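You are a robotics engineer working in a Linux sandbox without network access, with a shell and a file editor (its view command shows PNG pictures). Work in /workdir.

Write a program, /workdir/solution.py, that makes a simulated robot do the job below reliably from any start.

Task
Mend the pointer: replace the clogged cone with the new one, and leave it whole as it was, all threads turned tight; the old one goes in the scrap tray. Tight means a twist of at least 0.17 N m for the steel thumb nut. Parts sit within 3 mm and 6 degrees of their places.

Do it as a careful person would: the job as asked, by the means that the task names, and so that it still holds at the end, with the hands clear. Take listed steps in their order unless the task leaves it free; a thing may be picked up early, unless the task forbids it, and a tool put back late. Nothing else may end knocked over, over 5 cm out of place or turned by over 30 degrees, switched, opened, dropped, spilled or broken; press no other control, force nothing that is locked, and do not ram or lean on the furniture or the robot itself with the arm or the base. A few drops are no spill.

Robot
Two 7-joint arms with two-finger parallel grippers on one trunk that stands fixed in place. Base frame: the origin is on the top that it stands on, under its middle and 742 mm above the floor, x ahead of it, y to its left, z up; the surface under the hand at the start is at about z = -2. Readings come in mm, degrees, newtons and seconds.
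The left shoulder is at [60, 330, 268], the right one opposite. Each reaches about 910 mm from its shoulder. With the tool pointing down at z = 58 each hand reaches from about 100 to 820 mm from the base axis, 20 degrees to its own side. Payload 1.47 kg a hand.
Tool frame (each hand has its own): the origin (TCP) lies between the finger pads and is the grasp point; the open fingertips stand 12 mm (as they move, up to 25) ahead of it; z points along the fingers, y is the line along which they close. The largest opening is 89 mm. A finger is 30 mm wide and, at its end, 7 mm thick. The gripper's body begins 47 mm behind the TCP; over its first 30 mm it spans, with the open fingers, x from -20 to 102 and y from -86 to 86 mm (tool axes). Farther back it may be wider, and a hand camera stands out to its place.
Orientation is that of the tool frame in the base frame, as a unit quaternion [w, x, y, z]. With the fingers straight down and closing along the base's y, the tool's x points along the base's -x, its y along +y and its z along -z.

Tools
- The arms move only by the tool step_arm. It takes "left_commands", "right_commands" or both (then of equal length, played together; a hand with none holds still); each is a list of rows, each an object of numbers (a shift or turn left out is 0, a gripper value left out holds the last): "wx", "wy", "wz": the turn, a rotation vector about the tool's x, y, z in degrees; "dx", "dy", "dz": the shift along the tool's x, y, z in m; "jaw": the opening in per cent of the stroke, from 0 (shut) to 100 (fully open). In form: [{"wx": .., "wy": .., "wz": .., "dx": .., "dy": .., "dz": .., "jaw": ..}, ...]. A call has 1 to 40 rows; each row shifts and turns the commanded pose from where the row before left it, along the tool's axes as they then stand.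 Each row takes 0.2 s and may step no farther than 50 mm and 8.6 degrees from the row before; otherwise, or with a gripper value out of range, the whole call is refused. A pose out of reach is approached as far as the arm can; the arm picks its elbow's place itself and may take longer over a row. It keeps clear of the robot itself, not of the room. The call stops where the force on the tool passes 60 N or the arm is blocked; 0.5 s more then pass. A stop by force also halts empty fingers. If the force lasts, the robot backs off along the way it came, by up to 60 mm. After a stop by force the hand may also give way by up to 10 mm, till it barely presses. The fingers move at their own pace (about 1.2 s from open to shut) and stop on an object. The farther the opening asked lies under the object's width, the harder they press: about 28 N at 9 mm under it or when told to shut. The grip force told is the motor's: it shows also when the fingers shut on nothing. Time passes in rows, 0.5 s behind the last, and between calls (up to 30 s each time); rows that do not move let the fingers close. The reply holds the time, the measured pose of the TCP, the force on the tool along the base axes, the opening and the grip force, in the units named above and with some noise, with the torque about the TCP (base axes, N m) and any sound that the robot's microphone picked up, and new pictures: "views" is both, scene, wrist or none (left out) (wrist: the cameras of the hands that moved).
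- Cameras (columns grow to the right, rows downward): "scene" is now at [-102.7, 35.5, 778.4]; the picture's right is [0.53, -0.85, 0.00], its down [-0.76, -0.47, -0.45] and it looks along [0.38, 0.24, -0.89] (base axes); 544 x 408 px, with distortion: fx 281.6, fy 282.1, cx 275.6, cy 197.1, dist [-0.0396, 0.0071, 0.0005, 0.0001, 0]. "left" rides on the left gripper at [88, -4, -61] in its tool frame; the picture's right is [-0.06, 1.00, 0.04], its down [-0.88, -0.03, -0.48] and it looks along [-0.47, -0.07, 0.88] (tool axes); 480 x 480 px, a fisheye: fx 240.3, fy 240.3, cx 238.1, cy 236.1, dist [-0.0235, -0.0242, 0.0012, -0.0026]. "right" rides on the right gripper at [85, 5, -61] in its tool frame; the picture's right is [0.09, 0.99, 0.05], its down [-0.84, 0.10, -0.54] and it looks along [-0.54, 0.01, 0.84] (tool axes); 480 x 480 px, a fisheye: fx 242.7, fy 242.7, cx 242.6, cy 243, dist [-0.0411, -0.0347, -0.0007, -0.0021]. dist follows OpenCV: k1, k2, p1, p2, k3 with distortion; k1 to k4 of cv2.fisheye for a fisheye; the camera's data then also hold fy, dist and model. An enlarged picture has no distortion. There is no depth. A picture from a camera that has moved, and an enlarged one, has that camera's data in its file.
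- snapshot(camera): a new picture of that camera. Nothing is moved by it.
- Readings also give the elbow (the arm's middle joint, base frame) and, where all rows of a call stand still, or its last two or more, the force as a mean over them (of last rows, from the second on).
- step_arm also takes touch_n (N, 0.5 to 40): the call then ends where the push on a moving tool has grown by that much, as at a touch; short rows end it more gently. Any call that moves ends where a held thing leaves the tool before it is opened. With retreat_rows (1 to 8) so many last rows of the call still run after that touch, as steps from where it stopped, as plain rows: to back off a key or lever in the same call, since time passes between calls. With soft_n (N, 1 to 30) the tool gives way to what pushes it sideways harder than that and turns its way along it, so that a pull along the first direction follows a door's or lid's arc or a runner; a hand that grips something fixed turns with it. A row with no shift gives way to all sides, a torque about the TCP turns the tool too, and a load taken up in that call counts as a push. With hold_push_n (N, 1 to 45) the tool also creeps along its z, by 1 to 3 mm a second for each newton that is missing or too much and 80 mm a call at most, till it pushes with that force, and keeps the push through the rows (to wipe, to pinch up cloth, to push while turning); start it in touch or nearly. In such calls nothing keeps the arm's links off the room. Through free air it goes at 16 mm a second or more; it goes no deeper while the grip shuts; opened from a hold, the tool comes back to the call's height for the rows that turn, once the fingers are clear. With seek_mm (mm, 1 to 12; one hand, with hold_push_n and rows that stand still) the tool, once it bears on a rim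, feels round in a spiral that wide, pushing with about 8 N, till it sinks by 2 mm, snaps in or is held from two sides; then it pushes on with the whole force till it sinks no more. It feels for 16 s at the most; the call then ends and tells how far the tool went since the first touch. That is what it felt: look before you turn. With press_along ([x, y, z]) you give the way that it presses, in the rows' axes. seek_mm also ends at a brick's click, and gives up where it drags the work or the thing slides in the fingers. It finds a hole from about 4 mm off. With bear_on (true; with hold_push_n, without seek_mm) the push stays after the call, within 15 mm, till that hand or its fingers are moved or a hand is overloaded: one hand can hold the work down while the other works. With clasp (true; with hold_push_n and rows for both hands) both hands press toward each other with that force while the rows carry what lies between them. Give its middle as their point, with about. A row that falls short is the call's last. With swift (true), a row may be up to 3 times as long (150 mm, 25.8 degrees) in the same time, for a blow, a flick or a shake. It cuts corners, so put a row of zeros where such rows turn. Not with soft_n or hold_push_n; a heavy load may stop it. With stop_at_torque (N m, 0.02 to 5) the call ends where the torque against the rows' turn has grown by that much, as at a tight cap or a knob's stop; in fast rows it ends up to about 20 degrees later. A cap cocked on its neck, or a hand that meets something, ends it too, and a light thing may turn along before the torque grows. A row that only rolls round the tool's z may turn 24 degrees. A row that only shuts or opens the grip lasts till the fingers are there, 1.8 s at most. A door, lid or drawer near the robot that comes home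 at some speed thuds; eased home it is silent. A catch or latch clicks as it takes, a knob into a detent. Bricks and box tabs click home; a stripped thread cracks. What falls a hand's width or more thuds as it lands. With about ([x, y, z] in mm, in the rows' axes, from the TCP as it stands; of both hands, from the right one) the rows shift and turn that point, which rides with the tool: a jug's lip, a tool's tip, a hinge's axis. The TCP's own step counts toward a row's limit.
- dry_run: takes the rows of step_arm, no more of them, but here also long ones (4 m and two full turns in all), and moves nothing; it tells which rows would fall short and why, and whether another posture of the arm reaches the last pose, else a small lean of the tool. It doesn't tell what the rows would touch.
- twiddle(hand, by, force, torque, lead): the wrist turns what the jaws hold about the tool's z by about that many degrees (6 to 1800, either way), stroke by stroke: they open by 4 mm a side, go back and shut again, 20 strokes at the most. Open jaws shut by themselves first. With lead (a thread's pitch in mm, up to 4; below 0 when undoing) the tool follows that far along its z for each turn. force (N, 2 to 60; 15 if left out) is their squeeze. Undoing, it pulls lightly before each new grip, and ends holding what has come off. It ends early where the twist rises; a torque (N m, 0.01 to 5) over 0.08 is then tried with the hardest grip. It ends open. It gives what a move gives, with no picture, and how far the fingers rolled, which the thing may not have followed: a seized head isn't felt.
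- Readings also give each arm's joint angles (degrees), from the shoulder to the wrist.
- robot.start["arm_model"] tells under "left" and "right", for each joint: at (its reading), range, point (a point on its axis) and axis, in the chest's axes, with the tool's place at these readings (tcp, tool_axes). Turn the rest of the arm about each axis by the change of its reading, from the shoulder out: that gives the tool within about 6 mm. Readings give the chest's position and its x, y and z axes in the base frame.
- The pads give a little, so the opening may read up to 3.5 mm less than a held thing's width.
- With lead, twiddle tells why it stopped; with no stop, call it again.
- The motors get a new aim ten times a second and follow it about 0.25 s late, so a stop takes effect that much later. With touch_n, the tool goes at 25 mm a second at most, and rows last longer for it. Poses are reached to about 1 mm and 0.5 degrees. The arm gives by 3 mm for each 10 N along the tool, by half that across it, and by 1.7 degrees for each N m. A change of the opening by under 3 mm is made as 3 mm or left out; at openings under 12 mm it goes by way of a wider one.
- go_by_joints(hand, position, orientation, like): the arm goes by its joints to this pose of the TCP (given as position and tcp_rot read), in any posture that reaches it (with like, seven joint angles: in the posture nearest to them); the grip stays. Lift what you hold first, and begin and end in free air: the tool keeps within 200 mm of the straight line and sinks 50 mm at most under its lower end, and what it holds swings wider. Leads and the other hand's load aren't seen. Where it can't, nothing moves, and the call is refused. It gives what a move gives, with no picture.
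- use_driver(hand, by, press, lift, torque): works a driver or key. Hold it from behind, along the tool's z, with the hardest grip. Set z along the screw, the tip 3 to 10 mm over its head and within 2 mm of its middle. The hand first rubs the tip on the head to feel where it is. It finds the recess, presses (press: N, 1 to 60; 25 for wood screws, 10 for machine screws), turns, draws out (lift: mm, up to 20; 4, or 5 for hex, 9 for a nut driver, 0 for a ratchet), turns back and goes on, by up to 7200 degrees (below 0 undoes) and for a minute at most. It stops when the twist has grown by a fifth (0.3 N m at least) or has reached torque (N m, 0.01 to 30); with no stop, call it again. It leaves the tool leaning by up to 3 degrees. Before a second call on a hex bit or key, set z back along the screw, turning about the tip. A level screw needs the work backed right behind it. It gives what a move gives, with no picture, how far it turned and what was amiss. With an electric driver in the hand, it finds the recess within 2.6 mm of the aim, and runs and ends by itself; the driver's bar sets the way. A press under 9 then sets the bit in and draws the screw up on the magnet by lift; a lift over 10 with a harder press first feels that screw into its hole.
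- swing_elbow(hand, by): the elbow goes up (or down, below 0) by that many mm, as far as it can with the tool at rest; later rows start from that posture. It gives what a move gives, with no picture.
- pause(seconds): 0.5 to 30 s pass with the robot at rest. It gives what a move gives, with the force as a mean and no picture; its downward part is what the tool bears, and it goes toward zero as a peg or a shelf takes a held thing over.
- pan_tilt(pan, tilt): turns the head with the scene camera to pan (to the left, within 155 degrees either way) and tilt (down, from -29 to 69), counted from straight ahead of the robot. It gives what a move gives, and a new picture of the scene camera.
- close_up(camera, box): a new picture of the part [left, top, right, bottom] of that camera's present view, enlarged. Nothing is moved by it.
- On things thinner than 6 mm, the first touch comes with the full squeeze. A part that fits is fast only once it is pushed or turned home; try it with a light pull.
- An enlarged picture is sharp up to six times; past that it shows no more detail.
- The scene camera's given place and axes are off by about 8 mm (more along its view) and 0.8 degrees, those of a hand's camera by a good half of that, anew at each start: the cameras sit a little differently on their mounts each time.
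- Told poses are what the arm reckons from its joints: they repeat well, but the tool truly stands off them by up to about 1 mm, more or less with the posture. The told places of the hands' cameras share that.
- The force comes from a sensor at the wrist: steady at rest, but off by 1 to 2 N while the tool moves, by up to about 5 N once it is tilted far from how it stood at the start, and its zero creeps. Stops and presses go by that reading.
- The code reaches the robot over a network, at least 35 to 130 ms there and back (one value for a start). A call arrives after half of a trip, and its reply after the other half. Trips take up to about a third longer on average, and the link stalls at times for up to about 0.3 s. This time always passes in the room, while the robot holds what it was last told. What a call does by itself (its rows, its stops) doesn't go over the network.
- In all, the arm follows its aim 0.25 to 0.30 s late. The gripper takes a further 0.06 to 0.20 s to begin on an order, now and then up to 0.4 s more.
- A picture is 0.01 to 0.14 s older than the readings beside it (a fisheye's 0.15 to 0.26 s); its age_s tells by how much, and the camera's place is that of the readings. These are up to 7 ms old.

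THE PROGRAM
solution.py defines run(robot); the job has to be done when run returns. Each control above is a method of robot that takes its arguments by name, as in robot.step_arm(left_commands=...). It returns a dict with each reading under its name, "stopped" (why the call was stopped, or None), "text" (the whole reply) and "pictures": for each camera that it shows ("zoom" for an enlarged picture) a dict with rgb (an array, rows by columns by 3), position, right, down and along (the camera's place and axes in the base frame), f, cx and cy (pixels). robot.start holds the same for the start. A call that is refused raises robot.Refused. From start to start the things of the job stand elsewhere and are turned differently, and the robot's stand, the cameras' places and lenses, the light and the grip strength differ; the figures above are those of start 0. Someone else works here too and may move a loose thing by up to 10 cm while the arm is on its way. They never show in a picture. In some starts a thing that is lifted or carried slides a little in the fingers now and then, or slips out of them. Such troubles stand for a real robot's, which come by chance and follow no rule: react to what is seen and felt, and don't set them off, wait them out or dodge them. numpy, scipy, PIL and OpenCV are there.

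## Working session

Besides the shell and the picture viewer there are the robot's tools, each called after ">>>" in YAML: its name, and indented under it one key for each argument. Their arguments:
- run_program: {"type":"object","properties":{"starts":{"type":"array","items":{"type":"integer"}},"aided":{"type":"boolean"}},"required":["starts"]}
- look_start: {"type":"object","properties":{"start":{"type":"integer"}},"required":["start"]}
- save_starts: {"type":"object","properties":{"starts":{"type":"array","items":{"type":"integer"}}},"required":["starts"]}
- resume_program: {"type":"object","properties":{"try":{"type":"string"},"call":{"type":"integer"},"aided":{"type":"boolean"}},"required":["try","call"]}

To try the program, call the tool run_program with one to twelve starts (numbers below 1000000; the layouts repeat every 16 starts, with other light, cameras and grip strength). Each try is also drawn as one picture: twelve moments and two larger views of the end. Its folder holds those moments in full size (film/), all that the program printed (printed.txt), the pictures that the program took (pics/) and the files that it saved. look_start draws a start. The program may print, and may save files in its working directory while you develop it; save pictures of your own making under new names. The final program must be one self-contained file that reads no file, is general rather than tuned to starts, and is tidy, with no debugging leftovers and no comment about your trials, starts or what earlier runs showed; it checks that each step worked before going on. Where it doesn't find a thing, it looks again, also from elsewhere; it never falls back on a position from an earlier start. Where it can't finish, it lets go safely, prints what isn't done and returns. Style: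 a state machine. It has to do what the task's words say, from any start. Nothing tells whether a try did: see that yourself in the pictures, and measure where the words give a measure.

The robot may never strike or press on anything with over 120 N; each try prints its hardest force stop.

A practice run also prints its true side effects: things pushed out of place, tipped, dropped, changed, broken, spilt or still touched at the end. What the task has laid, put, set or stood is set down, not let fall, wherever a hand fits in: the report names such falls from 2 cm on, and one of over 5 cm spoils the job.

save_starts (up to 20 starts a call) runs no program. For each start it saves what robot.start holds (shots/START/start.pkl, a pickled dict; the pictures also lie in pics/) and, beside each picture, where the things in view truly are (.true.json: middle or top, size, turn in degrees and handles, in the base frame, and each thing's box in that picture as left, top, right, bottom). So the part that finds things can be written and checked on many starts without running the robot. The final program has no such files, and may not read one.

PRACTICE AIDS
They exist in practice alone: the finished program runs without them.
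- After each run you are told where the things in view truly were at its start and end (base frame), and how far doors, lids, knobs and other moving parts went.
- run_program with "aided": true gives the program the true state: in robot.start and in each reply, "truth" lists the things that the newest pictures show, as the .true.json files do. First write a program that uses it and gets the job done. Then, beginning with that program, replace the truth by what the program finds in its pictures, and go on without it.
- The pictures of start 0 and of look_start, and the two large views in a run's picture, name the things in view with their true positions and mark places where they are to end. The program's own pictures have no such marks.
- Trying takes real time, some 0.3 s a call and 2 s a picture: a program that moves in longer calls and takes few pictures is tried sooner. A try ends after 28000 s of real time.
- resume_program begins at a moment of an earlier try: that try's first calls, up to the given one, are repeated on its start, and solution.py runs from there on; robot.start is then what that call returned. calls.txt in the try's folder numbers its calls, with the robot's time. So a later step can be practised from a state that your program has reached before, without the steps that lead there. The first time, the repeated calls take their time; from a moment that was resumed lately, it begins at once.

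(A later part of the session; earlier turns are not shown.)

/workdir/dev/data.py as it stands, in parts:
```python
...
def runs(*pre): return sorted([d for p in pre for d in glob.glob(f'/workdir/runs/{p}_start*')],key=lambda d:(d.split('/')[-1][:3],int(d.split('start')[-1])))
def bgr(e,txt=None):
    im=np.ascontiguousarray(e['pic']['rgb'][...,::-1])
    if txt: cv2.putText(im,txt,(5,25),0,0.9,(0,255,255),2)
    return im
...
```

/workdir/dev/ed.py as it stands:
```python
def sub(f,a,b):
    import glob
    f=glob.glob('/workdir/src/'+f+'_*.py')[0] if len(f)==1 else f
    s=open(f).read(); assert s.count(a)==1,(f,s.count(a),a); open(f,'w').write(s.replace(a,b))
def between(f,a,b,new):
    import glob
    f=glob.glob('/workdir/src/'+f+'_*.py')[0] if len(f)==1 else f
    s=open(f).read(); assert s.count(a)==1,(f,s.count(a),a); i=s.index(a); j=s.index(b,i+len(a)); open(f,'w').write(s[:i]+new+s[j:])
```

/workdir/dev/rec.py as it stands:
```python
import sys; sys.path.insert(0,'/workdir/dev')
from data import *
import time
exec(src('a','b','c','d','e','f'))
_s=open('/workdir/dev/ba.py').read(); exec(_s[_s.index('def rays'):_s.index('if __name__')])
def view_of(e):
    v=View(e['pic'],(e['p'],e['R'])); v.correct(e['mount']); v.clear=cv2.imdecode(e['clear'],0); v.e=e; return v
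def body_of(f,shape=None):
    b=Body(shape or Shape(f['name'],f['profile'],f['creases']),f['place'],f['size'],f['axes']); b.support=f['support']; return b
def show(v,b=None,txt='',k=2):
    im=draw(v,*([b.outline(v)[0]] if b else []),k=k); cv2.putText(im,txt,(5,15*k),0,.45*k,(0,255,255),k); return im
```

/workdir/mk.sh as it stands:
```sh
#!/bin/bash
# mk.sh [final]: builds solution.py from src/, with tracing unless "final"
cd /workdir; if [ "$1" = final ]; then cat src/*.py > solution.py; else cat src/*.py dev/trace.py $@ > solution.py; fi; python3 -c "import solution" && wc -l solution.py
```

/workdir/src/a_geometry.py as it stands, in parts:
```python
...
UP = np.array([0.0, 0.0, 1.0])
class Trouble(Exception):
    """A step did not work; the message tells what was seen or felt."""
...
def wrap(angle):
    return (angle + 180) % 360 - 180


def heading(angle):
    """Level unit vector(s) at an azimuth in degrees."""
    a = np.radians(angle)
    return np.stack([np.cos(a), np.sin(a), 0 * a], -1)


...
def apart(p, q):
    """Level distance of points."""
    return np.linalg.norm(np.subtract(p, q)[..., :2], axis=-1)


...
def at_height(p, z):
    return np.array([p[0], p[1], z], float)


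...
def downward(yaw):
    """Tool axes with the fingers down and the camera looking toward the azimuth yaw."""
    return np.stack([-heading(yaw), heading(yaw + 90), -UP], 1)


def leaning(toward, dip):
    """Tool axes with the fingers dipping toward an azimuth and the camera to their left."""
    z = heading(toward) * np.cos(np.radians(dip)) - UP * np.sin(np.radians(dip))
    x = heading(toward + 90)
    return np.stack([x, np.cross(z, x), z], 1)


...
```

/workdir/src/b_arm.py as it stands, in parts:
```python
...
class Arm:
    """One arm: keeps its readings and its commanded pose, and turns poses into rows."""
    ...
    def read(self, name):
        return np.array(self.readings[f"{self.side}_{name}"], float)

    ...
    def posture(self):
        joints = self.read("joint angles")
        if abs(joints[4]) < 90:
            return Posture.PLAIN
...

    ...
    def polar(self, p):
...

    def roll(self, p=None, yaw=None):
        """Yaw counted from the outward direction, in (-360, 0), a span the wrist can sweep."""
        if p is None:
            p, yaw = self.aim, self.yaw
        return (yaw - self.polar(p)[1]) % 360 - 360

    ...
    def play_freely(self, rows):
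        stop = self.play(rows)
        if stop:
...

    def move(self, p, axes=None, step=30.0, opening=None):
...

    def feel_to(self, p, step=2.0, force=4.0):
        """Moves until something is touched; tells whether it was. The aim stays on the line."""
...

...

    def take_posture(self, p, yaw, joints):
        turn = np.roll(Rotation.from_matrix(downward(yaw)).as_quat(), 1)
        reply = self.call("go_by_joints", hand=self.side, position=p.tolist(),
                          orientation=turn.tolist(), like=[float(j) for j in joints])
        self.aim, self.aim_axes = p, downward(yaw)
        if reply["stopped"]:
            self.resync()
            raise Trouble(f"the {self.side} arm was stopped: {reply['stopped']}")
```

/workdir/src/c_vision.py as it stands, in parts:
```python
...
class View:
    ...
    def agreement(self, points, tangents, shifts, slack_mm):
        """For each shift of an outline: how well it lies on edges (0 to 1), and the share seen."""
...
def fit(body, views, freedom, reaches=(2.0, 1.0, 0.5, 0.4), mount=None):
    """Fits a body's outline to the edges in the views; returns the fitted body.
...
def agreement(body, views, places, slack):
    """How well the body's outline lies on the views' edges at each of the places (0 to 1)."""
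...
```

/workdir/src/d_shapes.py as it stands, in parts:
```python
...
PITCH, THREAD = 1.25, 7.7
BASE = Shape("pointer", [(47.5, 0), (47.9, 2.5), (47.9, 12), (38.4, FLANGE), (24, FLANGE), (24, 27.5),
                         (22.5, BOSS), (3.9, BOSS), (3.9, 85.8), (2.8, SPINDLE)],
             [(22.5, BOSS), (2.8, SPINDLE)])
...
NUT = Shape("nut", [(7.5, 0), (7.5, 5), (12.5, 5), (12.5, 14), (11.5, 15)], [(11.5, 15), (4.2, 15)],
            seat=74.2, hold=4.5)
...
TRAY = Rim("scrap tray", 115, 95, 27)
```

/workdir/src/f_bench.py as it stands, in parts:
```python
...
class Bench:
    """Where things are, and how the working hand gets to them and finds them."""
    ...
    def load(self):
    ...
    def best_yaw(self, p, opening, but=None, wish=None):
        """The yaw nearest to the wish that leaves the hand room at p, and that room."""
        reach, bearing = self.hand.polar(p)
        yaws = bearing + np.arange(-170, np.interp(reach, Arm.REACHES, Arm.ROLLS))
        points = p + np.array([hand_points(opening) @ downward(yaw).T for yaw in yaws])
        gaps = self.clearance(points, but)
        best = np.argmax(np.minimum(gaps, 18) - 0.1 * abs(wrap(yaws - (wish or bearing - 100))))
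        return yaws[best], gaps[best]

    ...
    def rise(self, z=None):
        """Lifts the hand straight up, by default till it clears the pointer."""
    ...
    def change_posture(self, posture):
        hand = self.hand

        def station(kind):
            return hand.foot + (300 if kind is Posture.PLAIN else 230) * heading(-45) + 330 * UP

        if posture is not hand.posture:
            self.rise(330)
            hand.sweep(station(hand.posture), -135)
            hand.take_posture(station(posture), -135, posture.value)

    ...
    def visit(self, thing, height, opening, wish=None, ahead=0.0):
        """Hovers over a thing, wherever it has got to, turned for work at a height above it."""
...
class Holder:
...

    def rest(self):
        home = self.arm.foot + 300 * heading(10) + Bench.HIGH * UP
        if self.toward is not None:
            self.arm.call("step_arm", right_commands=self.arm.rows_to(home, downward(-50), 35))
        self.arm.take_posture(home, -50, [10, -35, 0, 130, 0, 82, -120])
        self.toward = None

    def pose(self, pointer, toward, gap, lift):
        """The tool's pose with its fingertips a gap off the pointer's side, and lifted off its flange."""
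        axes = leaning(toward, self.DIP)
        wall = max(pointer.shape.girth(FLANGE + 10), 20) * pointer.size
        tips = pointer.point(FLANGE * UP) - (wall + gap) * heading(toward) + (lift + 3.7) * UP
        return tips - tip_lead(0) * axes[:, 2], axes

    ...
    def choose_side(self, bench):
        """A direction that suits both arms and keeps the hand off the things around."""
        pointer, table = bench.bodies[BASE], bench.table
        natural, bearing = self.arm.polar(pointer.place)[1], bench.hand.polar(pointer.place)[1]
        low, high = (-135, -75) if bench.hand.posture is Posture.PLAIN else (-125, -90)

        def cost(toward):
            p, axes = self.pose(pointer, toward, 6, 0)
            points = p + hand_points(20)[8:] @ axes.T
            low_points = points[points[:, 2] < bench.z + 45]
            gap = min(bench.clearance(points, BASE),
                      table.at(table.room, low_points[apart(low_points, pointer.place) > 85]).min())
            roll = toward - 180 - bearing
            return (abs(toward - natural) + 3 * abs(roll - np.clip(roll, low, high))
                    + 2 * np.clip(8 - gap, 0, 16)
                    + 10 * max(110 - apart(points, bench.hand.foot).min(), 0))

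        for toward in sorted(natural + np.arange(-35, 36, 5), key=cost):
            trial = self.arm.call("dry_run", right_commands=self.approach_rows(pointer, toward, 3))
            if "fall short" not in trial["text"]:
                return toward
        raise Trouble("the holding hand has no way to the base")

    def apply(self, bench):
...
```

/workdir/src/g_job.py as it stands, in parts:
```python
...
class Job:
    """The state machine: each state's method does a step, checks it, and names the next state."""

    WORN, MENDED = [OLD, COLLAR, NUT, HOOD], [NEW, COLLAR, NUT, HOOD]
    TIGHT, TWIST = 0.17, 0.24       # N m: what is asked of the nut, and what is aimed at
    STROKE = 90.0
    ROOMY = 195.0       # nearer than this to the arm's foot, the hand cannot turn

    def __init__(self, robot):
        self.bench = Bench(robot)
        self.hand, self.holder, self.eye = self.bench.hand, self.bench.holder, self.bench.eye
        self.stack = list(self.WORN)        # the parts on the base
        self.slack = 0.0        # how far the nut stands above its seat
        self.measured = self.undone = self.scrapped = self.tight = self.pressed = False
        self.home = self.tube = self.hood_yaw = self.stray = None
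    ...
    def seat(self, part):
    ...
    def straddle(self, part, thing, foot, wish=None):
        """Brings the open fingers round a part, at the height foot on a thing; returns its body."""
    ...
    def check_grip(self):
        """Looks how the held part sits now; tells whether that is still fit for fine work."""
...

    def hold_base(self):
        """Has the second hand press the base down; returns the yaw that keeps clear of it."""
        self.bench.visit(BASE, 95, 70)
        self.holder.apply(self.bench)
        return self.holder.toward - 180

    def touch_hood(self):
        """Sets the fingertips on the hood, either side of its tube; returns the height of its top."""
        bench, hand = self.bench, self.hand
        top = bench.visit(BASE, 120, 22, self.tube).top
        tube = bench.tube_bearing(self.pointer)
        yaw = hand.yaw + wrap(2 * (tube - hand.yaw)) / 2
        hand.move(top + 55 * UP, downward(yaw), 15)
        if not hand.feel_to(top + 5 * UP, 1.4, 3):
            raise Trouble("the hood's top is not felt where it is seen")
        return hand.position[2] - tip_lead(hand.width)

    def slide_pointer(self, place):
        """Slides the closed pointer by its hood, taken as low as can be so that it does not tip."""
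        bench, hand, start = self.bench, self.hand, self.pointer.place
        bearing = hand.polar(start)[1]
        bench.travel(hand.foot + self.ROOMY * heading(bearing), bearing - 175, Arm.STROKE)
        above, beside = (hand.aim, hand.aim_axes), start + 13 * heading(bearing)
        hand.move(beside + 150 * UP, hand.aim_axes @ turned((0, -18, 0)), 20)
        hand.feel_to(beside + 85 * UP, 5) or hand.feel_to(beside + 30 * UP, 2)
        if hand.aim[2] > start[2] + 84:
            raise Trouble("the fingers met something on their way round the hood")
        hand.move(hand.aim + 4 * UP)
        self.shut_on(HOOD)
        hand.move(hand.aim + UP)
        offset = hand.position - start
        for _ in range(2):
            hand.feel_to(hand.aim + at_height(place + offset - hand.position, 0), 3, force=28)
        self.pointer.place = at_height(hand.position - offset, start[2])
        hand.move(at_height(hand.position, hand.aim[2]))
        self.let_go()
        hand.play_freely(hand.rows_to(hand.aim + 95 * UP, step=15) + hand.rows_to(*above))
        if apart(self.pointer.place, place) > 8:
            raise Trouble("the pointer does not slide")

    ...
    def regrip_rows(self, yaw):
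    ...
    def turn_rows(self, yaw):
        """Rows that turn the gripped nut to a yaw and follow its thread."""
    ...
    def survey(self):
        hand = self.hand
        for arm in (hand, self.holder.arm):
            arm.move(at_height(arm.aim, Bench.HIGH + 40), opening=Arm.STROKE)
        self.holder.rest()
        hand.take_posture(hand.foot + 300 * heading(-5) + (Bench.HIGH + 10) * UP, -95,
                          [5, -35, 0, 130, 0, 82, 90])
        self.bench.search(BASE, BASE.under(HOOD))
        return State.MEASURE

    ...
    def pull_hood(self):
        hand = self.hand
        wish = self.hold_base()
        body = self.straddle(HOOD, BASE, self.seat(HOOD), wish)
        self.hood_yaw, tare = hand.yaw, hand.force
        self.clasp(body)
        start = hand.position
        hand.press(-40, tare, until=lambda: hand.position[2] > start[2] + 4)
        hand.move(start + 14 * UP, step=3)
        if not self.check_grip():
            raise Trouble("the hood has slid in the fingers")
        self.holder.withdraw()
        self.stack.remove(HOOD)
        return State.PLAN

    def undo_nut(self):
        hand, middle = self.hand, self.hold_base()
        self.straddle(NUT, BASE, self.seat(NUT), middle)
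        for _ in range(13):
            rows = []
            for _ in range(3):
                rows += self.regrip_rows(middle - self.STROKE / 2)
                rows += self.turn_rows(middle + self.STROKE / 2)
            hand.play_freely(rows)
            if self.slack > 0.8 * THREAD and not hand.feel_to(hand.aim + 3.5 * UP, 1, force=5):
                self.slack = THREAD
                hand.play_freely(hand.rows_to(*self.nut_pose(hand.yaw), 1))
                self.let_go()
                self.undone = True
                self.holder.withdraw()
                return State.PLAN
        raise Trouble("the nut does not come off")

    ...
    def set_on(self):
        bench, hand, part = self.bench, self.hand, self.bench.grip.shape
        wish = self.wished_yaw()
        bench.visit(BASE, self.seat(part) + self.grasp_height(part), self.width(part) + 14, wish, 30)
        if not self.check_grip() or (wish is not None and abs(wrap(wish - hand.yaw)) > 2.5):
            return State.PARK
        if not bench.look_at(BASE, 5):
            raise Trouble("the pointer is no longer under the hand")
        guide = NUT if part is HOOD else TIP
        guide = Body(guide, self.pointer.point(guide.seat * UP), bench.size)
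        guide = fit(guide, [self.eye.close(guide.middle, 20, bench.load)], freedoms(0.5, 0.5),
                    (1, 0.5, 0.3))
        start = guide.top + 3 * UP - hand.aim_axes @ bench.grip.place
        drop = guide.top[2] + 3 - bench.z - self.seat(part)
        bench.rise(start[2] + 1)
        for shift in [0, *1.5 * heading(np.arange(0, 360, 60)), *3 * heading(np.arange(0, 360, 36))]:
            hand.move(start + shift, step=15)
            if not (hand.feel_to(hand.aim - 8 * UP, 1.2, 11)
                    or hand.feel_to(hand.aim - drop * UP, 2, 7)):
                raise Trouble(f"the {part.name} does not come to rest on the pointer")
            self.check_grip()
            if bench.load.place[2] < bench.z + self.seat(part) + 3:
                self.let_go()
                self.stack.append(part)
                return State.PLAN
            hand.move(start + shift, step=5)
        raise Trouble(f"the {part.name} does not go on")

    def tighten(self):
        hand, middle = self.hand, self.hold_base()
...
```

```bash
cd /workdir; python3 - <<'EOF'
exec(open('/workdir/dev/ed.py').read())
sub('g','ROOMY = 195.0','ROOMY = 192.0')
sub('g','bearing - 175, Arm.STROKE)','bearing - 140, Arm.STROKE)')
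sub('g','start + 13 * heading(bearing)','start - 13 * heading(hand.yaw)')
between('g','''    def hold_base(self):''','''    def touch_hood''','''    def hold_base(self):
        """Has the second hand press the base down; returns the span of yaws that keep clear of it."""
        reach, bearing = self.hand.polar(self.bench.visit(BASE, 95, 70).place)
        self.holder.apply(self.bench)
        rolls = wrap(self.holder.toward - 180 - bearing) + np.array([-45, 45])
        return bearing + np.clip(rolls, *self.hand.rolls(reach))

''')
sub('g','wish = self.hold_base()','wish = self.hold_base().mean()')
between('g','''        hand, middle = self.hand, self.hold_base()
        self.straddle(NUT''','''                self.slack = THREAD
''','''        hand, (first, last) = self.hand, self.hold_base()
        self.straddle(NUT, BASE, self.seat(NUT), (first + last) / 2)
        for _ in range(int(1200 / (last - first))):
            rows = []
            for _ in range(3):
                rows += self.regrip_rows(first) + self.turn_rows(last)
            hand.play_freely(rows)
            if self.slack > 0.8 * THREAD and not hand.feel_to(hand.aim + 3.5 * UP, 1, force=5):
''')
sub('g','''        hand, middle = self.hand, self.hold_base()
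        first, last = middle + self.STROKE / 2, middle - self.STROKE / 2
        self.straddle(NUT, BASE, self.seat(NUT), middle)
        for _ in range(40):''','''        hand, (last, first) = self.hand, self.hold_base()
        self.straddle(NUT, BASE, self.seat(NUT), (first + last) / 2)
        for _ in range(int(3600 / (first - last))):''')
sub('g','    STROKE = 90.0\n','')
sub('b','''    def roll(self, p=None''','''    def rolls(self, reach):
        """The least and the greatest roll at a reach."""
        return -170, np.interp(reach, self.REACHES, self.ROLLS)

    def roll(self, p=None''')
sub('f','np.arange(-170, np.interp(reach, Arm.REACHES, Arm.ROLLS))','np.arange(*self.hand.rolls(reach))')
sub('g','''        bench.rise(start[2] + 1)
''','''        bench.rise(start[2] + 3)
        hand.move(at_height(start, hand.aim[2]), step=15)
''')
sub('g','''            hand.move(start + shift, step=15)
            if not''','''            hand.move(start + shift, step=6)
            if not''')
sub('g','''            self.check_grip()
            if bench.load.place[2] < bench.z + self.seat(part) + 3:''','''            firm = self.check_grip()
            if bench.load.place[2] < bench.z + self.seat(part) + 3:''')
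sub('g','''            hand.move(start + shift, step=5)
''','''            hand.move(start + shift, step=5)
            if not firm:
                raise Trouble(f"the {part.name} has tilted or slid in the fingers")
''')
between('f','''    def rest(self):''','''    def pose(''','''    def rest(self, bearing=10.0):
        """Waits out of the way, with the wrist turned up and away from the mast."""
        arm = self.arm
        home, axes = arm.foot + 340 * heading(bearing) + Bench.HIGH * UP, leaning(bearing, self.DIP)
        if self.toward is not None:
            arm.move(home, axes)
        arm.take_posture(home, axes, [bearing - 20, -35, 10, 135, -150, -38, 60])
        self.toward = None

    def prepare(self):
        self.arm.take_posture(self.arm.foot + 300 * heading(40) + (Bench.HIGH + 20) * UP,
                              downward(-20), [40, -35, 0, 130, 0, 82, -120])
        self.rest(40)
        self.toward = 40
        self.rest()

''')
sub('g','        self.holder.rest()\n','        self.holder.prepare()\n')
sub('g','(Bench.HIGH + 10) * UP, -95,','(Bench.HIGH + 10) * UP, downward(-95),')
sub('f','station(posture), -135, posture.value','station(posture), downward(-135), posture.value')
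sub('b','def take_posture(self, p, yaw, joints):','def take_posture(self, p, axes, joints):')
sub('b','from_matrix(downward(yaw)).as_quat()','from_matrix(axes).as_quat()')
sub('b','self.aim, self.aim_axes = p, downward(yaw)','self.aim, self.aim_axes = p, axes')
between('f','''        low, high = (-135, -75)''','''        def cost(toward)''','\n')
between('f','''            return (abs(toward - natural) + 3''','''        for toward in sorted''','''            return (abs(toward - natural) + 2 * abs(roll - np.clip(roll, -130, -65))
                    + 2 * np.clip(8 - gap, 0, 16)
                    + 10 * max(110 - apart(points, bench.hand.foot).min(), 0))

''')
sub('f','natural + np.arange(-35, 36, 5)','natural + np.arange(-25, 36, 5)')
EOF
./mk.sh
```

```text
1540 solution.py
```

>>> run_program:
  starts: [1,3,11,12,21]
  aided: true

```text
start 1: the program ran to its end; ended at 400 s after 211 calls; force stops 0; side effects: none; picture: runs/038_start1/film.png
truly, at the start (base frame, mm): new cone middle [247.0, 512.0, 13.0], turned -169.0 degrees; pointer hood middle [228.0, 343.0, 64.0], turned -87.0 degrees; scrap tray top [299.0, 207.0, 2.0], turned -95.0 degrees; tone block middle [465.0, 32.0, 9.0], turned 47.0 degrees; tone block middle [377.0, 73.0, 9.0], turned -131.0 degrees; tone block middle [279.0, 76.0, 9.0], turned -58.0 degrees; tone block middle [485.0, -100.0, 9.0], turned 165.0 degrees; scrap tray middle [299.0, 207.0, 12.0], turned -95.0 degrees; tone scale frame middle [334.0, -120.0, 5.0], turned -77.0 degrees; tone block middle [474.0, -228.0, 9.0], turned -77.0 degrees; pointer base middle [228.0, 343.0, 41.0], turned -87.0 degrees; leaflet middle [463.0, 480.0, 138.0], turned -83.0 degrees
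truly, at the end (base frame, mm): new cone middle [246.0, 512.0, 13.0], turned -167.0 degrees; pointer hood middle [169.0, 179.0, 43.0], turned -103.0 degrees; clogged cone middle [296.0, 211.0, 17.0], turned -119.0 degrees; scrap tray top [299.0, 207.0, 2.0], turned -95.0 degrees; pointer base middle [247.0, 347.0, 41.0], turned -87.0 degrees; leaflet middle [463.0, 480.0, 138.0], turned -83.0 degrees; scrap tray middle [299.0, 207.0, 12.0], turned -95.0 degrees; tone block middle [360.0, -316.0, 9.0], turned -4.0 degrees; tone block middle [453.0, -336.0, 9.0], turned -138.0 degrees; tone block middle [474.0, -228.0, 9.0], turned -77.0 degrees; tone scale frame middle [334.0, -120.0, 5.0], turned -77.0 degrees; tone block middle [485.0, -100.0, 9.0], turned 165.0 degrees; tone block middle [279.0, 76.0, 9.0], turned -58.0 degrees
LIFT_OFF: the clogged cone sticks on the spindle
SET_ON: the left hand was stopped: stopped in row 6 (left hand): the held thing left the tool; the commanded pose is now the measured one
Not done.

start 3: the program ran to its end; ended at 721 s after 367 calls; force stops 1, the hardest at 60 N; side effects: none; picture: runs/038_start3/film.png
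truly, at the start (base frame, mm): new cone middle [345.0, 342.0, 8.0], turned -133.0 degrees; pointer hood middle [307.0, 186.0, 61.0], turned -104.0 degrees; scrap tray top [270.0, 43.0, -4.0], turned -80.0 degrees; leaflet middle [506.0, 164.0, 118.0], turned -98.0 degrees; tone block middle [374.0, -83.0, 4.0], turned -167.0 degrees; tone block middle [423.0, -192.0, 4.0], turned -7.0 degrees; pointer base middle [307.0, 186.0, 38.0], turned -104.0 degrees; scrap tray middle [270.0, 43.0, 5.0], turned -80.0 degrees; tone block middle [248.0, -76.0, 4.0], turned -100.0 degrees
truly, at the end (base frame, mm): new cone middle [310.0, 190.0, 38.0], turned -165.0 degrees; pointer hood middle [309.0, 190.0, 61.0], turned -105.0 degrees; clogged cone middle [269.0, 34.0, 12.0], turned -124.0 degrees; scrap tray top [270.0, 43.0, -4.0], turned -80.0 degrees; pointer base middle [309.0, 190.0, 38.0], turned -105.0 degrees; leaflet middle [506.0, 164.0, 118.0], turned -98.0 degrees; scrap tray middle [270.0, 43.0, 5.0], turned -80.0 degrees; tone block middle [328.0, -304.0, 4.0], turned 179.0 degrees; tone block middle [423.0, -192.0, 4.0], turned -7.0 degrees; tone scale frame middle [236.0, -289.0, 0.0], turned -97.0 degrees; tone block middle [388.0, -458.0, 4.0], turned -53.0 degrees; tone block middle [374.0, -83.0, 4.0], turned -167.0 degrees; tone block middle [248.0, -76.0, 4.0], turned -100.0 degrees
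UNDO_NUT: the left hand was stopped: stopped in row 4 (right hand): the force on the tool passed its limit at 60 N (the readings are from after the stop); the commanded pose is now the measured one
SET_ON: the pointer is no longer under the hand
The nut is tightened with 0.28 N m.
The pointer is mended, and the clogged cone is in the scrap tray.

start 11: the program ran to its end; ended at 682 s after 376 calls; force stops 0; side effects: none; picture: runs/038_start11/film.png
truly, at the start (base frame, mm): new cone middle [21.0, 185.0, 12.0], turned 45.0 degrees; pointer hood middle [188.0, 185.0, 62.0], turned -76.0 degrees; scrap tray top [212.0, 45.0, 0.0], turned -103.0 degrees; leaflet middle [415.0, 282.0, 134.0], turned -96.0 degrees; tone block middle [313.0, -82.0, 8.0], turned -66.0 degrees; tone block middle [382.0, -193.0, 8.0], turned -28.0 degrees; scrap tray middle [212.0, 45.0, 10.0], turned -103.0 degrees; tone block middle [201.0, -92.0, 8.0], turned -134.0 degrees
truly, at the end (base frame, mm): new cone middle [191.0, 188.0, 40.0], turned 172.0 degrees; clamp collar middle [191.0, 188.0, 63.0], turned -75.0 degrees; steel thumb nut middle [191.0, 187.0, 78.0], turned -60.0 degrees; pointer hood middle [191.0, 187.0, 62.0], turned -67.0 degrees; clogged cone middle [212.0, 45.0, 15.0], turned -88.0 degrees; scrap tray top [212.0, 45.0, 0.0], turned -103.0 degrees; pointer base middle [191.0, 187.0, 40.0], turned -76.0 degrees; leaflet middle [415.0, 282.0, 134.0], turned -96.0 degrees; scrap tray middle [212.0, 45.0, 10.0], turned -103.0 degrees; tone block middle [382.0, -193.0, 8.0], turned -28.0 degrees; tone block middle [317.0, -322.0, 8.0], turned 178.0 degrees; tone block middle [313.0, -416.0, 8.0], turned -67.0 degrees; tone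 scale frame middle [204.0, -297.0, 4.0], turned -87.0 degrees; tone block middle [201.0, -92.0, 8.0], turned -134.0 degrees; tone block middle [313.0, -82.0, 8.0], turned -66.0 degrees; tone block middle [297.0, -495.0, 8.0], turned -116.0 degrees
LIFT_OFF: the left hand was stopped: stopped in row 5 (left hand): the arm was blocked (arm near the robot's body); the commanded pose is now the measured one
The nut is tightened with 0.24 N m.
FETCH: the hood is no longer under the hand
The pointer is mended, and the clogged cone is in the scrap tray.

start 12: the program ran to its end; ended at 704 s after 415 calls; force stops 0; side effects: none; picture: runs/038_start12/film.png
truly, at the start (base frame, mm): new cone middle [156.0, 497.0, 8.0], turned -17.0 degrees; pointer hood middle [281.0, 449.0, 60.0], turned -64.0 degrees; scrap tray top [292.0, 314.0, -3.0], turned -100.0 degrees; tone block middle [416.0, -5.0, 3.0], turned -134.0 degrees; tone scale frame middle [327.0, -26.0, 0.0], turned -81.0 degrees; tone block middle [381.0, 147.0, 3.0], turned -85.0 degrees; tone block middle [495.0, 84.0, 3.0], turned 46.0 degrees; tone block middle [482.0, -123.0, 3.0], turned -78.0 degrees; tone block middle [269.0, 200.0, 3.0], turned -90.0 degrees; scrap tray middle [292.0, 314.0, 6.0], turned -100.0 degrees; leaflet middle [531.0, 375.0, 128.0], turned -85.0 degrees; tone block middle [419.0, -279.0, 3.0], turned -46.0 degrees; pointer base middle [281.0, 449.0, 37.0], turned -64.0 degrees; prism head middle [-234.0, 515.0, 9.0], turned 144.0 degrees; tone block middle [325.0, -297.0, 3.0], turned 7.0 degrees
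truly, at the end (base frame, mm): new cone middle [281.0, 454.0, 37.0], turned -48.0 degrees; pointer hood middle [281.0, 455.0, 60.0], turned -67.0 degrees; clogged cone middle [293.0, 317.0, 12.0], turned -98.0 degrees; scrap tray top [292.0, 314.0, -3.0], turned -100.0 degrees; pointer base middle [281.0, 455.0, 37.0], turned -64.0 degrees; scrap tray middle [292.0, 314.0, 6.0], turned -100.0 degrees; leaflet middle [531.0, 375.0, 128.0], turned -85.0 degrees; tone block middle [419.0, -279.0, 3.0], turned -46.0 degrees; tone block middle [325.0, -297.0, 3.0], turned 7.0 degrees; tone block middle [269.0, 200.0, 3.0], turned -90.0 degrees; tone block middle [482.0, -123.0, 3.0], turned -78.0 degrees; tone scale frame middle [327.0, -26.0, 0.0], turned -81.0 degrees; tone block middle [381.0, 147.0, 3.0], turned -85.0 degrees; tone block middle [416.0, -5.0, 3.0], turned -134.0 degrees
SET_ON: the collar has tilted or slid in the fingers
The nut is tightened with 0.29 N m.
The pointer is mended, and the clogged cone is in the scrap tray.

start 21: the program ran to its end; ended at 705 s after 380 calls; force stops 0; side effects: none; picture: runs/038_start21/film.png
truly, at the start (base frame, mm): new cone middle [152.0, 466.0, 8.0], turned -145.0 degrees; pointer hood middle [187.0, 349.0, 58.0], turned -76.0 degrees; scrap tray top [242.0, 185.0, -3.0], turned -58.0 degrees; tone block middle [358.0, 45.0, 5.0], turned -141.0 degrees; tone block middle [468.0, -18.0, 5.0], turned 4.0 degrees; tone block middle [402.0, -82.0, 5.0], turned -148.0 degrees; tone block middle [238.0, 36.0, 5.0], turned -87.0 degrees; scrap tray middle [242.0, 185.0, 7.0], turned -58.0 degrees; tone scale frame middle [304.0, -151.0, 1.0], turned -75.0 degrees; tone block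 middle [480.0, -183.0, 5.0], turned -82.0 degrees
truly, at the end (base frame, mm): new cone middle [186.0, 349.0, 36.0], turned -174.0 degrees; pointer hood middle [186.0, 348.0, 58.0], turned -75.0 degrees; clogged cone middle [243.0, 186.0, 12.0], turned -123.0 degrees; scrap tray top [242.0, 185.0, -3.0], turned -58.0 degrees; leaflet middle [411.0, 442.0, 126.0], turned -78.0 degrees; pointer base middle [186.0, 348.0, 36.0], turned -76.0 degrees; scrap tray middle [242.0, 185.0, 7.0], turned -58.0 degrees; tone block middle [482.0, -330.0, 5.0], turned -75.0 degrees; tone block middle [480.0, -183.0, 5.0], turned -82.0 degrees; tone scale frame middle [304.0, -151.0, 1.0], turned -75.0 degrees; tone block middle [314.0, -408.0, 5.0], turned 35.0 degrees; tone block middle [402.0, -82.0, 5.0], turned -148.0 degrees; tone block middle [238.0, 36.0, 5.0], turned -87.0 degrees; tone block middle [468.0, -18.0, 5.0], turned 4.0 degrees; tone block middle [358.0, 45.0, 5.0], turned -141.0 degrees
The nut is tightened with 0.32 N m.
The pointer is mended, and the clogged cone is in the scrap tray.
```

```bash
cd /workdir; dev/sm 038 | grep " L[0-9]"; dev/l 038_start1 "== set_on" 16 130; echo; awk '/^[0-9]+ t/{n=$1" "$2} /HOLD/{print n,$0}' runs/038_start3/log.txt | sed -E 's/ +/ /g' | awk '$1>60 && $1<100' | cut -c1-120 | awk 'NR%3==1'; grep -h " r .*undo_nut.*apply" runs/038_start3/log.txt | head -5| sed -E 's/ +/ /g' | cut -c1-140;  grep -B6 "TROUBLE the pointer is no" runs/038_start3/log.txt | cut -c1-150;  grep -B3 "TROUBLE the hood is no" runs/038_start11/log.txt | cut -c1-150; grep -B1 "TROUBLE the left" runs/038_start11/log.txt | sed -E 's/ +/ /g'| cut -c1-170
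```

```text
1 L1 extra make_room measure recover lift_off recover give_up | pop -20.7 snap
3 L3 extra recover undo_nut recover set_on | pop -9. snap 21.9
11 L11 extra recover lift_off recover fetch | pop 0.8 snap 0.2
12 L12 extra recover set_on | pop -20.4 snap 33.
21 L5 extra make_room measure slide_back | pop -3. snap -0.5
== set_on 207
208 t396 l travel/carry [244.8 483.2 66. ] y-59.3 F [0.5 0.2 0.6] T0.01 w24.3 stopped in row 6 (left hand): the held thing left th
 TRUE new cone [246.0, 512.0, 13.0] -167.0 0 [-2.0, 29.0]
!! TROUBLE the left hand was stopped: stopped in row 6 (left hand): the held thing left the tool; the commanded pose is now the me
== recover 208
209 t397 l recover/set_jaws [244.8 483.2 66. ] y-59.3 F [0.1 0.3 0.4] T0.00 w46.0 
210 t399 l recover/move [244.2 483. 86.6] y-59.3 F [0.5 0. 0.3] T-0.01 w46.4 
211 t400 l rise/move [244.7 483. 154.4] y-59.3 F [0.8 0.2 0.6] T-0.01 w46.4 
== plan 211
== give_up 211
END mount [-0.14 -3.77 -6.72 -0.16 -0.4 0.11] z -0.62 size 0.986

76 t118 HOLD [288. 148.7 36.1] F [-3.9 -6. 36.3] Jr [ 42 24 20 127 -170 18 72]
81 t122 HOLD [288.1 148.7 36.1] F [-3.8 -6. 36.1] Jr [ 42 24 20 127 -170 18 72]
84 t152 HOLD [288.4 149. 36.1] F [-3.4 -5.4 35.5] Jr [ 42 24 20 127 -170 18 72]
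87 t183 HOLD [288.6 149.2 36.1] F [-3.1 -4.9 35.2] Jr [ 42 24 20 127 -170 18 72]
90 t206 HOLD [288.8 149.3 36. ] F [-2.6 -3.9 34.2] Jr [ 42 24 20 127 -170 18 72]
93 t230 HOLD [289. 149.5 36. ] F [-2.4 -4.6 35. ] Jr [ 42 24 20 127 -170 18 72]
96 t234 HOLD [288.8 149.6 36.4] F [ 0.1 -0.2 1.3] Jr [ 42 24 20 127 -169 18 71]
71 t108 r undo_nut/hold_base/apply [281.5 133.5 69.3] y-25.5 F [0.7 0.8 1.3] T0.03 w0.0 J [ 46 17 16 128 -169 10 74 -222] 
72 t110 r undo_nut/hold_base/apply/feel_to [285.5 143.9 39.9] y-25.5 F [0.8 0.9 1.2] T0.03 w0.0 J [ 46 23 15 126 -169 14 73 -203] 
73 t112 r undo_nut/hold_base/apply [287.8 149.2 39.5] y-25.5 F [0.3 0.8 0.9] T0.00 w0.0 J [ 44 24 17 125 -167 13 70 -202] 
74 t114 r undo_nut/hold_base/apply/feel_to [288.1 149. 36.6] y-25.5 F [0.5 0.5 0.9] T0.03 w0.0 J [ 44 24 17 125 -167 14 70 -201] TOUCH
75 t117 r undo_nut/hold_base/apply [288. 148.6 36.1] y-25.3 F [-3.8 -6.2 36.3] T0.04 w0.0 J [ 42 24 20 127 -170 18 72 -203] 
== set_on 229
230 t451 l set_on/visit/travel/carry [288.8 164.8 127.1] y-129.3 F [-0.4 -0.3 -0.5] T0.01 w26.0 J [ 14 -31  22 161  15  49  74 337] 
      TRUE steel thumb nut [290.0, 165.0, 105.0] -69.0 1 [97.0, 114.0]
    231 fit look_at pointer [308.21 187.5   -7.5 ] d [ 0.59 -0.21  0.  ] size 1.039 tilt 0.0 sup 0.53 agree 0.71
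    232 fit check_grip nut [288.64 164.56  97.06] d [-0.18 -0.22  0.06] size 1.041 tilt 0.9 sup 0.47 agree 0.68
    233 fit look_at pointer [308.22 187.8   -7.5 ] d [0.01 0.29 0.  ] size 1.039 tilt 0.0 sup 0.43 agree 0.76
!! TROUBLE the pointer is no longer under the hand
320 t604 l fetch/straddle/move [244.6 300.4 118. ] y-139.0 F [0.7 0.5 0.7] T0.01 w71.3 J [ 82 -33 -53 155 145 -51 -82 472] 
      TRUE pointer hood [262.0, 384.0, 41.0] -69.0 0 [-4.0, 86.0]
    321 fit look_at hood [241.69 304.58  -3.04] d [-0.83  0.78  0.  ] size 0.992 tilt 0.0 sup 0.08 agree 0.07
!! TROUBLE the hood is no longer under the hand
139 t289 l lift_off/straddle/visit/travel/sweep [199.9 181.8 249.4] y-143.3 F [0.4 0. 0. ] T-0.01 w53.9 J [-67 36 139 137 156 -73 -58 449] stopped in row 5 (left hand): t
!! TROUBLE the left hand was stopped: stopped in row 5 (left hand): the arm was blocked (arm near the robot's body); the commanded pose is now the measured one
```

```bash
cd /workdir; dev/l 038_start3 "^92 t" 14 130 xxx; python3 - <<'EOF'
exec(open('/workdir/dev/rec.py').read())
D=load('runs/038_start3'); ims=[]
for e in D:
    if e['n'] in (232,233): v=view_of(e); ims.append(show(v,body_of(e['fits'][-1]),str(e['n']))[::1,::1])
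cv2.imwrite('/tmp/m.png',cv2.resize(np.hstack(ims),None,fx=.6,fy=.6,interpolation=cv2.INTER_AREA)); print(ims[0].shape)
EOF
```

```text
92 t219 l undo_nut/feel_to [307.9 185.2 106.8] y-80.7 F [2.8 1.7 0.1] T0.00 w26.0 TOUCH
 HOLD [288.9 149.4 36. ] F [-2.6 -4.1 34.5] Jr [ 42 24 20 127 -170 18 72]
93 t230 l undo_nut [307.6 185.3 107. ] y-80.3 F [3.5 1.9 0.2] T-0.01 w26.0 
 HOLD [289. 149.5 36. ] F [-2.4 -4.6 35. ] Jr [ 42 24 20 127 -170 18 72]
 TRUE clamp collar [309.0, 188.0, 62.0] -104.0 0 [54.0, 69.0]
 TRUE steel thumb nut [308.0, 187.0, 87.0] 43.0 1 [79.0, 95.0]
94 t231 l undo_nut/feel_to [306.8 184.6 110.7] y-80.6 F [1.3 0.5 0.8] T0.00 w26.0 
 HOLD [289. 149.5 36. ] F [-2.5 -4. 34.2] Jr [ 42 24 20 127 -170 18 72]
 TRUE steel thumb nut [307.0, 187.0, 91.0] 43.0 1 [83.0, 99.0]
95 t233 l undo_nut [307.4 185.2 106.7] y-80.7 F [ 1.3 0.6 -0.4] T0.00 w26.0 stopped in row 4 (right hand): the force on the tool p
 HOLD [288.9 149.6 36.4] F [ 0.1 -0.6 1.6] Jr [ 42 24 20 127 -169 19 71]
 TRUE clamp collar [308.0, 187.0, 62.0] -104.0 0 [54.0, 69.0]
 TRUE steel thumb nut [308.0, 187.0, 87.0] 42.0 1 [79.0, 95.0]
!! TROUBLE the left hand was stopped: stopped in row 4 (right hand): the force on the tool passed its limit at 60 N (the readings 
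(960, 960, 3)
```

View /tmp/m.png

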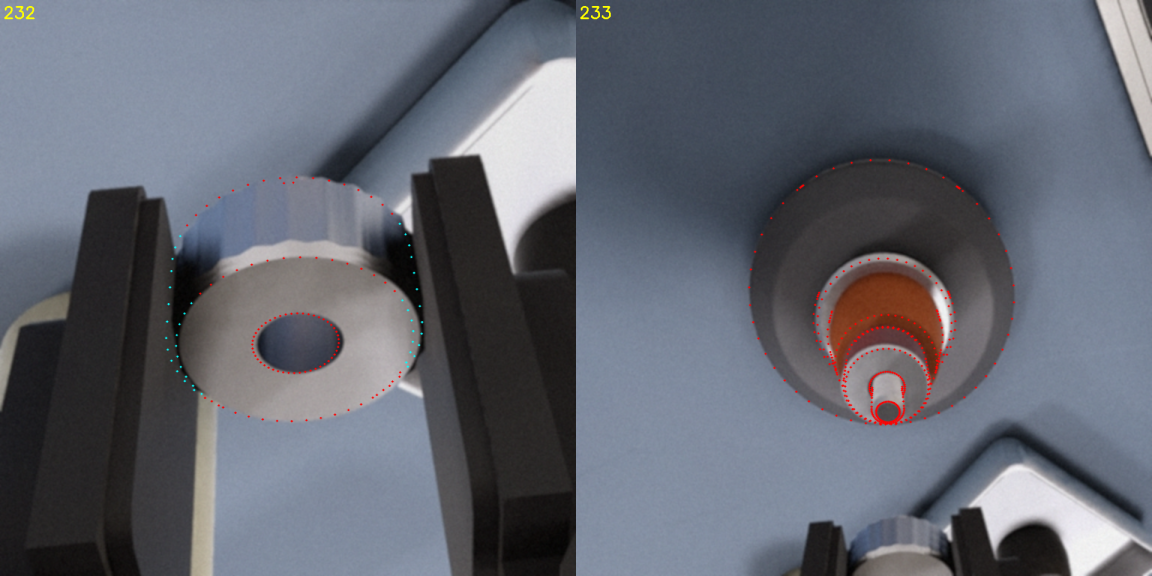

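```bash
cd /workdir; python3 - <<'EOF'
exec(open('/workdir/dev/rec.py').read())
import collections
R=collections.defaultdict(list)
for d in runs('038','037'):
    for e in load(d):
        if not e['fits'] or 'measure' in e['tag'] and 'look_at' not in e['tag']: continue
        f=e['fits'][-1]; v=view_of(e); b=body_of(f,TRAY if 'tray' in f['name'] else None)
        a=agreement(b,[v],b.place[None],3 if 'tray' in f['name'] else 0.6)[0]
        R[e['tag'].split('/')[-2]+' '+f['name']].append((round(a,2),round(f['support'],2),d[-8:].split('t')[-1]+':%d'%e['n']))
for k,v in sorted(R.items()): v.sort(); print(k,len(v),*['%.2f/%.2f@%s'%x for x in v[:3]],'med',v[len(v)//2][0])
EOF
grep -B7 "TROUBLE the clogged" runs/038_start1/log.txt | sed -E 's/ +/ /g;s/ J \[[^]]*\]//' | cut -c1-140;  grep -B9 "TROUBLE the collar" runs/038_start12/log.txt | sed -E 's/ +/ /g;s/ J \[[^]]*\]//' | cut -c1-140; dev/l 038_start1 "^204 t" 7
```

```text
check_grip clogged cone 16 0.83/0.72@5:168 0.93/0.90@1:191 0.93/0.99@1:173 med 0.95
check_grip collar 51 0.30/0.53@11:205 0.39/0.63@7:215 0.44/0.70@12:265 med 0.8
check_grip hood 30 0.67/0.90@12:69 0.71/0.88@5:359 0.72/0.47@21:90 med 0.82
check_grip new cone 33 0.34/0.38@11:181 0.53/0.45@5:193 0.53/0.85@7:191 med 0.95
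check_grip nut 33 0.71/0.47@3:232 0.73/0.54@12:285 0.74/0.54@21:243 med 0.86
clasp clogged cone 9 0.42/0.76@5:166 0.55/0.87@21:170 0.56/0.90@1:171 med 0.57
clasp collar 14 0.41/0.82@11:125 0.47/0.67@21:152 0.47/0.77@12:143 med 0.53
clasp hood 15 0.74/0.81@11:344 0.81/0.92@5:356 0.82/0.97@12:387 med 0.85
clasp new cone 10 0.93/0.99@12:183 0.94/0.98@11:171 0.94/0.99@3:189 med 0.95
clasp nut 14 0.79/0.88@12:125 0.80/0.91@11:107 0.81/0.94@7:105 med 0.86
look_at collar 20 0.83/0.91@5:199 0.83/0.95@11:187 0.84/0.87@12:199 med 0.92
look_at hood 31 0.05/0.03@11:326 0.07/0.08@11:321 0.81/0.84@21:331 med 0.9
look_at new cone 22 0.94/0.94@12:179 0.95/0.96@5:180 0.96/0.96@11:167 med 0.98
look_at nut 20 0.77/0.95@21:144 0.77/0.95@21:223 0.79/0.98@21:225 med 0.87
look_at pointer 198 0.60/0.55@3:131 0.62/0.53@5:95 0.62/0.55@3:129 med 0.79
look_at scrap tray 8 0.75/0.82@3:175 0.86/1.00@21:174 0.89/1.00@11:154 med 0.92
set_on nut 6 0.78/0.86@21:340 0.83/0.97@12:392 0.85/0.87@3:346 med 0.86
set_on spindle's tip 20 0.58/0.81@3:214 0.63/0.86@12:188 0.64/0.76@12:208 med 0.71
173 t344 l lift_off/straddle/move [245. 347.2 120.3] y-94.9 F [ 0.4 -0.3 0.2] T0.00 w54.3 
174 t347 l lift_off/straddle/feel_to [245.5 346.7 54.5] y-94.9 F [0.5 0.2 0.7] T0.00 w54.3 
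175 t349 l lift_off/clasp/shut_on/set_jaws [246.5 346.8 54.2] y-94.9 F [3.2 0.5 0.6] T0.01 w35.7 
 176 fit clasp clogged cone [246.17 346.86 27.98] d [-0.29 0.09 0. ] size 0.984 tilt 0.0 sup 0.87 agree 0.70
177 t351 l lift_off/feel_to [246.6 347. 67.1] y-94.9 F [ 2.1 0.3 -1.5] T-0.01 w35.7 TOUCH
 TRUE clogged cone [247.0, 347.0, 55.0] -87.0 0 [39.0, 70.0]
 TRUE pointer base [247.0, 347.0, 41.0] -87.0 0 [-2.0, 85.0]
!! TROUBLE the clogged cone sticks on the spindle
 207 fit look_at pointer [280.8 452.67 -5.6 ] d [ 0.02 -0.88 0. ] size 0.995 tilt 0.0 sup 0.59 agree 0.72
 208 fit set_on spindle's tip [280.87 452.77 71.04] d [0.07 0.09 0. ] size 0.995 tilt 0.0 sup 0.76 agree 0.72
209 t390 l set_on/move [281. 451.6 126.2] y-70.7 F [ 0.4 -0.5 -0.1] T0.01 w22.3 
210 t391 l set_on/move [281.1 451.9 110.6] y-70.8 F [ 0.3 -0.5 -0.1] T0.01 w22.3 
211 t393 l set_on/feel_to [281. 451.9 109.6] y-70.7 F [ 0.1 -0.3 0.6] T0.01 w22.3 TOUCH
 TRUE clamp collar [282.0, 451.0, 88.0] -67.0 0 [81.0, 95.0]
 212 fit check_grip collar [280.33 452.69 82.47] d [ 0.02 -0.06 -0.02] size 0.984 tilt 0.7 sup 0.45 agree 0.55
213 t394 l set_on/move [281.3 451.8 111. ] y-70.7 F [-0.1 -0.5 0.1] T0.01 w22.3 
 TRUE clamp collar [282.0, 450.0, 89.0] -67.0 0 [82.0, 97.0]
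!! TROUBLE the collar has tilted or slid in the fingers
204 t390 l straddle/move [245. 512.4 64.1] y-55.9 F [0.3 0.2 0.4] T0.00 w54.3 
205 t392 l straddle/feel_to [245. 512.6 26.2] y-55.9 F [0.6 0.3 0.5] T0.00 w54.3 
206 t394 l shut_on/set_jaws [244.9 512.6 26. ] y-55.9 F [0.5 0.3 0.7] T0.01 w36.1 
 TRUE new cone [246.0, 512.0, 13.0] -168.0 0 [-2.0, 29.0]
 207 fit clasp new cone [244.87 511.76 -0.62] d [-0.36 -0.26 0. ] size 0.978 tilt 0.0 sup 1.00 agree 0.97
== plan 207
== set_on 207
```

```bash
cd /workdir; python3 - <<'EOF'
exec(open('/workdir/dev/rec.py').read())
ims=[]
for r,ns in (('038_start11',(205,181)),('037_start7',(215,)),('038_start12',(206,212,265))):
  for e in load('runs/'+r):
    if e['n'] in ns:
        v=view_of(e); b=body_of(e['fits'][-1]); ax=e['R']
        fr=np.zeros((5,7)); fr[0,:3],fr[1,:3],fr[2,4:],fr[3,:3],fr[4,4:]=.5*ax[:,0],2*UP,2*ax[:,1],.4*ax[:,1],1*ax[:,0]
        c=fit(b,[v],fr); print(r,e['n'],b.support,c.support,(c.place-b.place)@ax,c.tilt,agreement(c,[v],c.place[None],.6))
        ims.append(cv2.resize(show(v,c,str(e['n'])),(400,400),interpolation=cv2.INTER_AREA))
cv2.imwrite('/tmp/m.png',np.vstack([np.hstack(ims[:3]),np.hstack(ims[3:])]))
EOF
```

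```text
038_start11 181 0.38311688311688313 0.8831168831168831 [-0.03 -0.65  0.28] 0.09058352380327828 [0.53]
038_start11 205 0.5268817204301075 0.7659574468085106 [-0.34 -0.59  0.35] 0.45072831799019436 [0.43]
037_start7 215 0.6263736263736264 0.8351648351648352 [-0.7  -0.33  0.63] 0.742754092502625 [0.45]
038_start12 206 0.7741935483870968 0.7978723404255319 [-0.24  0.16  0.16] 0.2301851987361884 [0.82]
038_start12 212 0.44565217391304346 0.7741935483870968 [-0.33  0.61  0.35] 0.3593406092119574 [0.67]
038_start12 265 0.6956521739130435 0.8191489361702128 [-0.57  0.19  0.43] 0.645364864379725 [0.47]
```

View /tmp/m.png

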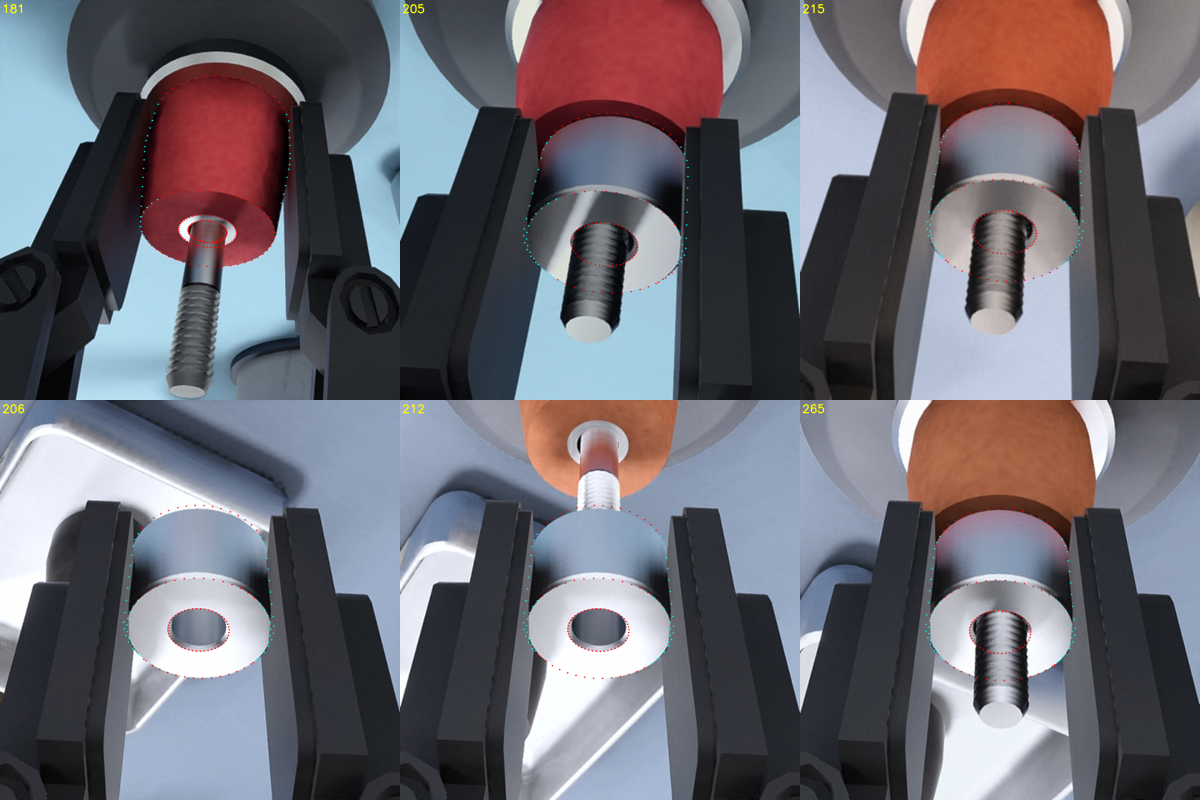

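```bash
cd /workdir; python3 - <<'EOF'
exec(open('/workdir/dev/rec.py').read())
import json
print({(x['name'],x['tilt']) for f in glob.glob('shots/*/pics/*.true.json') for x in (lambda t:t.get('things',t) if isinstance(t,dict) else t)(json.load(open(f))) if 'tilt' in x and x['name'] in('new cone','tone block')})
D=load('runs/023_start0'); 
print([(e['n'],e['tag'][-28:]) for e in D[-8:]])
ims=[bgr(e,str(e['n'])) for e in D if 'wide' in e['tag']][-3:]
D=load('runs/038_start11'); ims+=[bgr(e,str(e['n'])) for e in D if 'wide' in e['tag']][-3:]
cv2.imwrite('/tmp/m.png',np.vstack([np.hstack(ims[:3]),np.hstack(ims[3:])])[:,:,:][np.r_[20:380,500:860]])
EOF
```

```text
{('new cone', 0), ('tone block', 0)}
[(148, 't_off/straddle/look_at/close'), (152, 'lift_off/clasp/close'), (157, 'scrap/visit/look_at/close'), (158, 'scrap/check_grip/close'), (169, 'straddle/visit/look_at/close'), (171, 'fetch/straddle/look_at/close'), (178, 'straddle/visit/look_at/close'), (180, 'fetch/straddle/look_at/close')]
```

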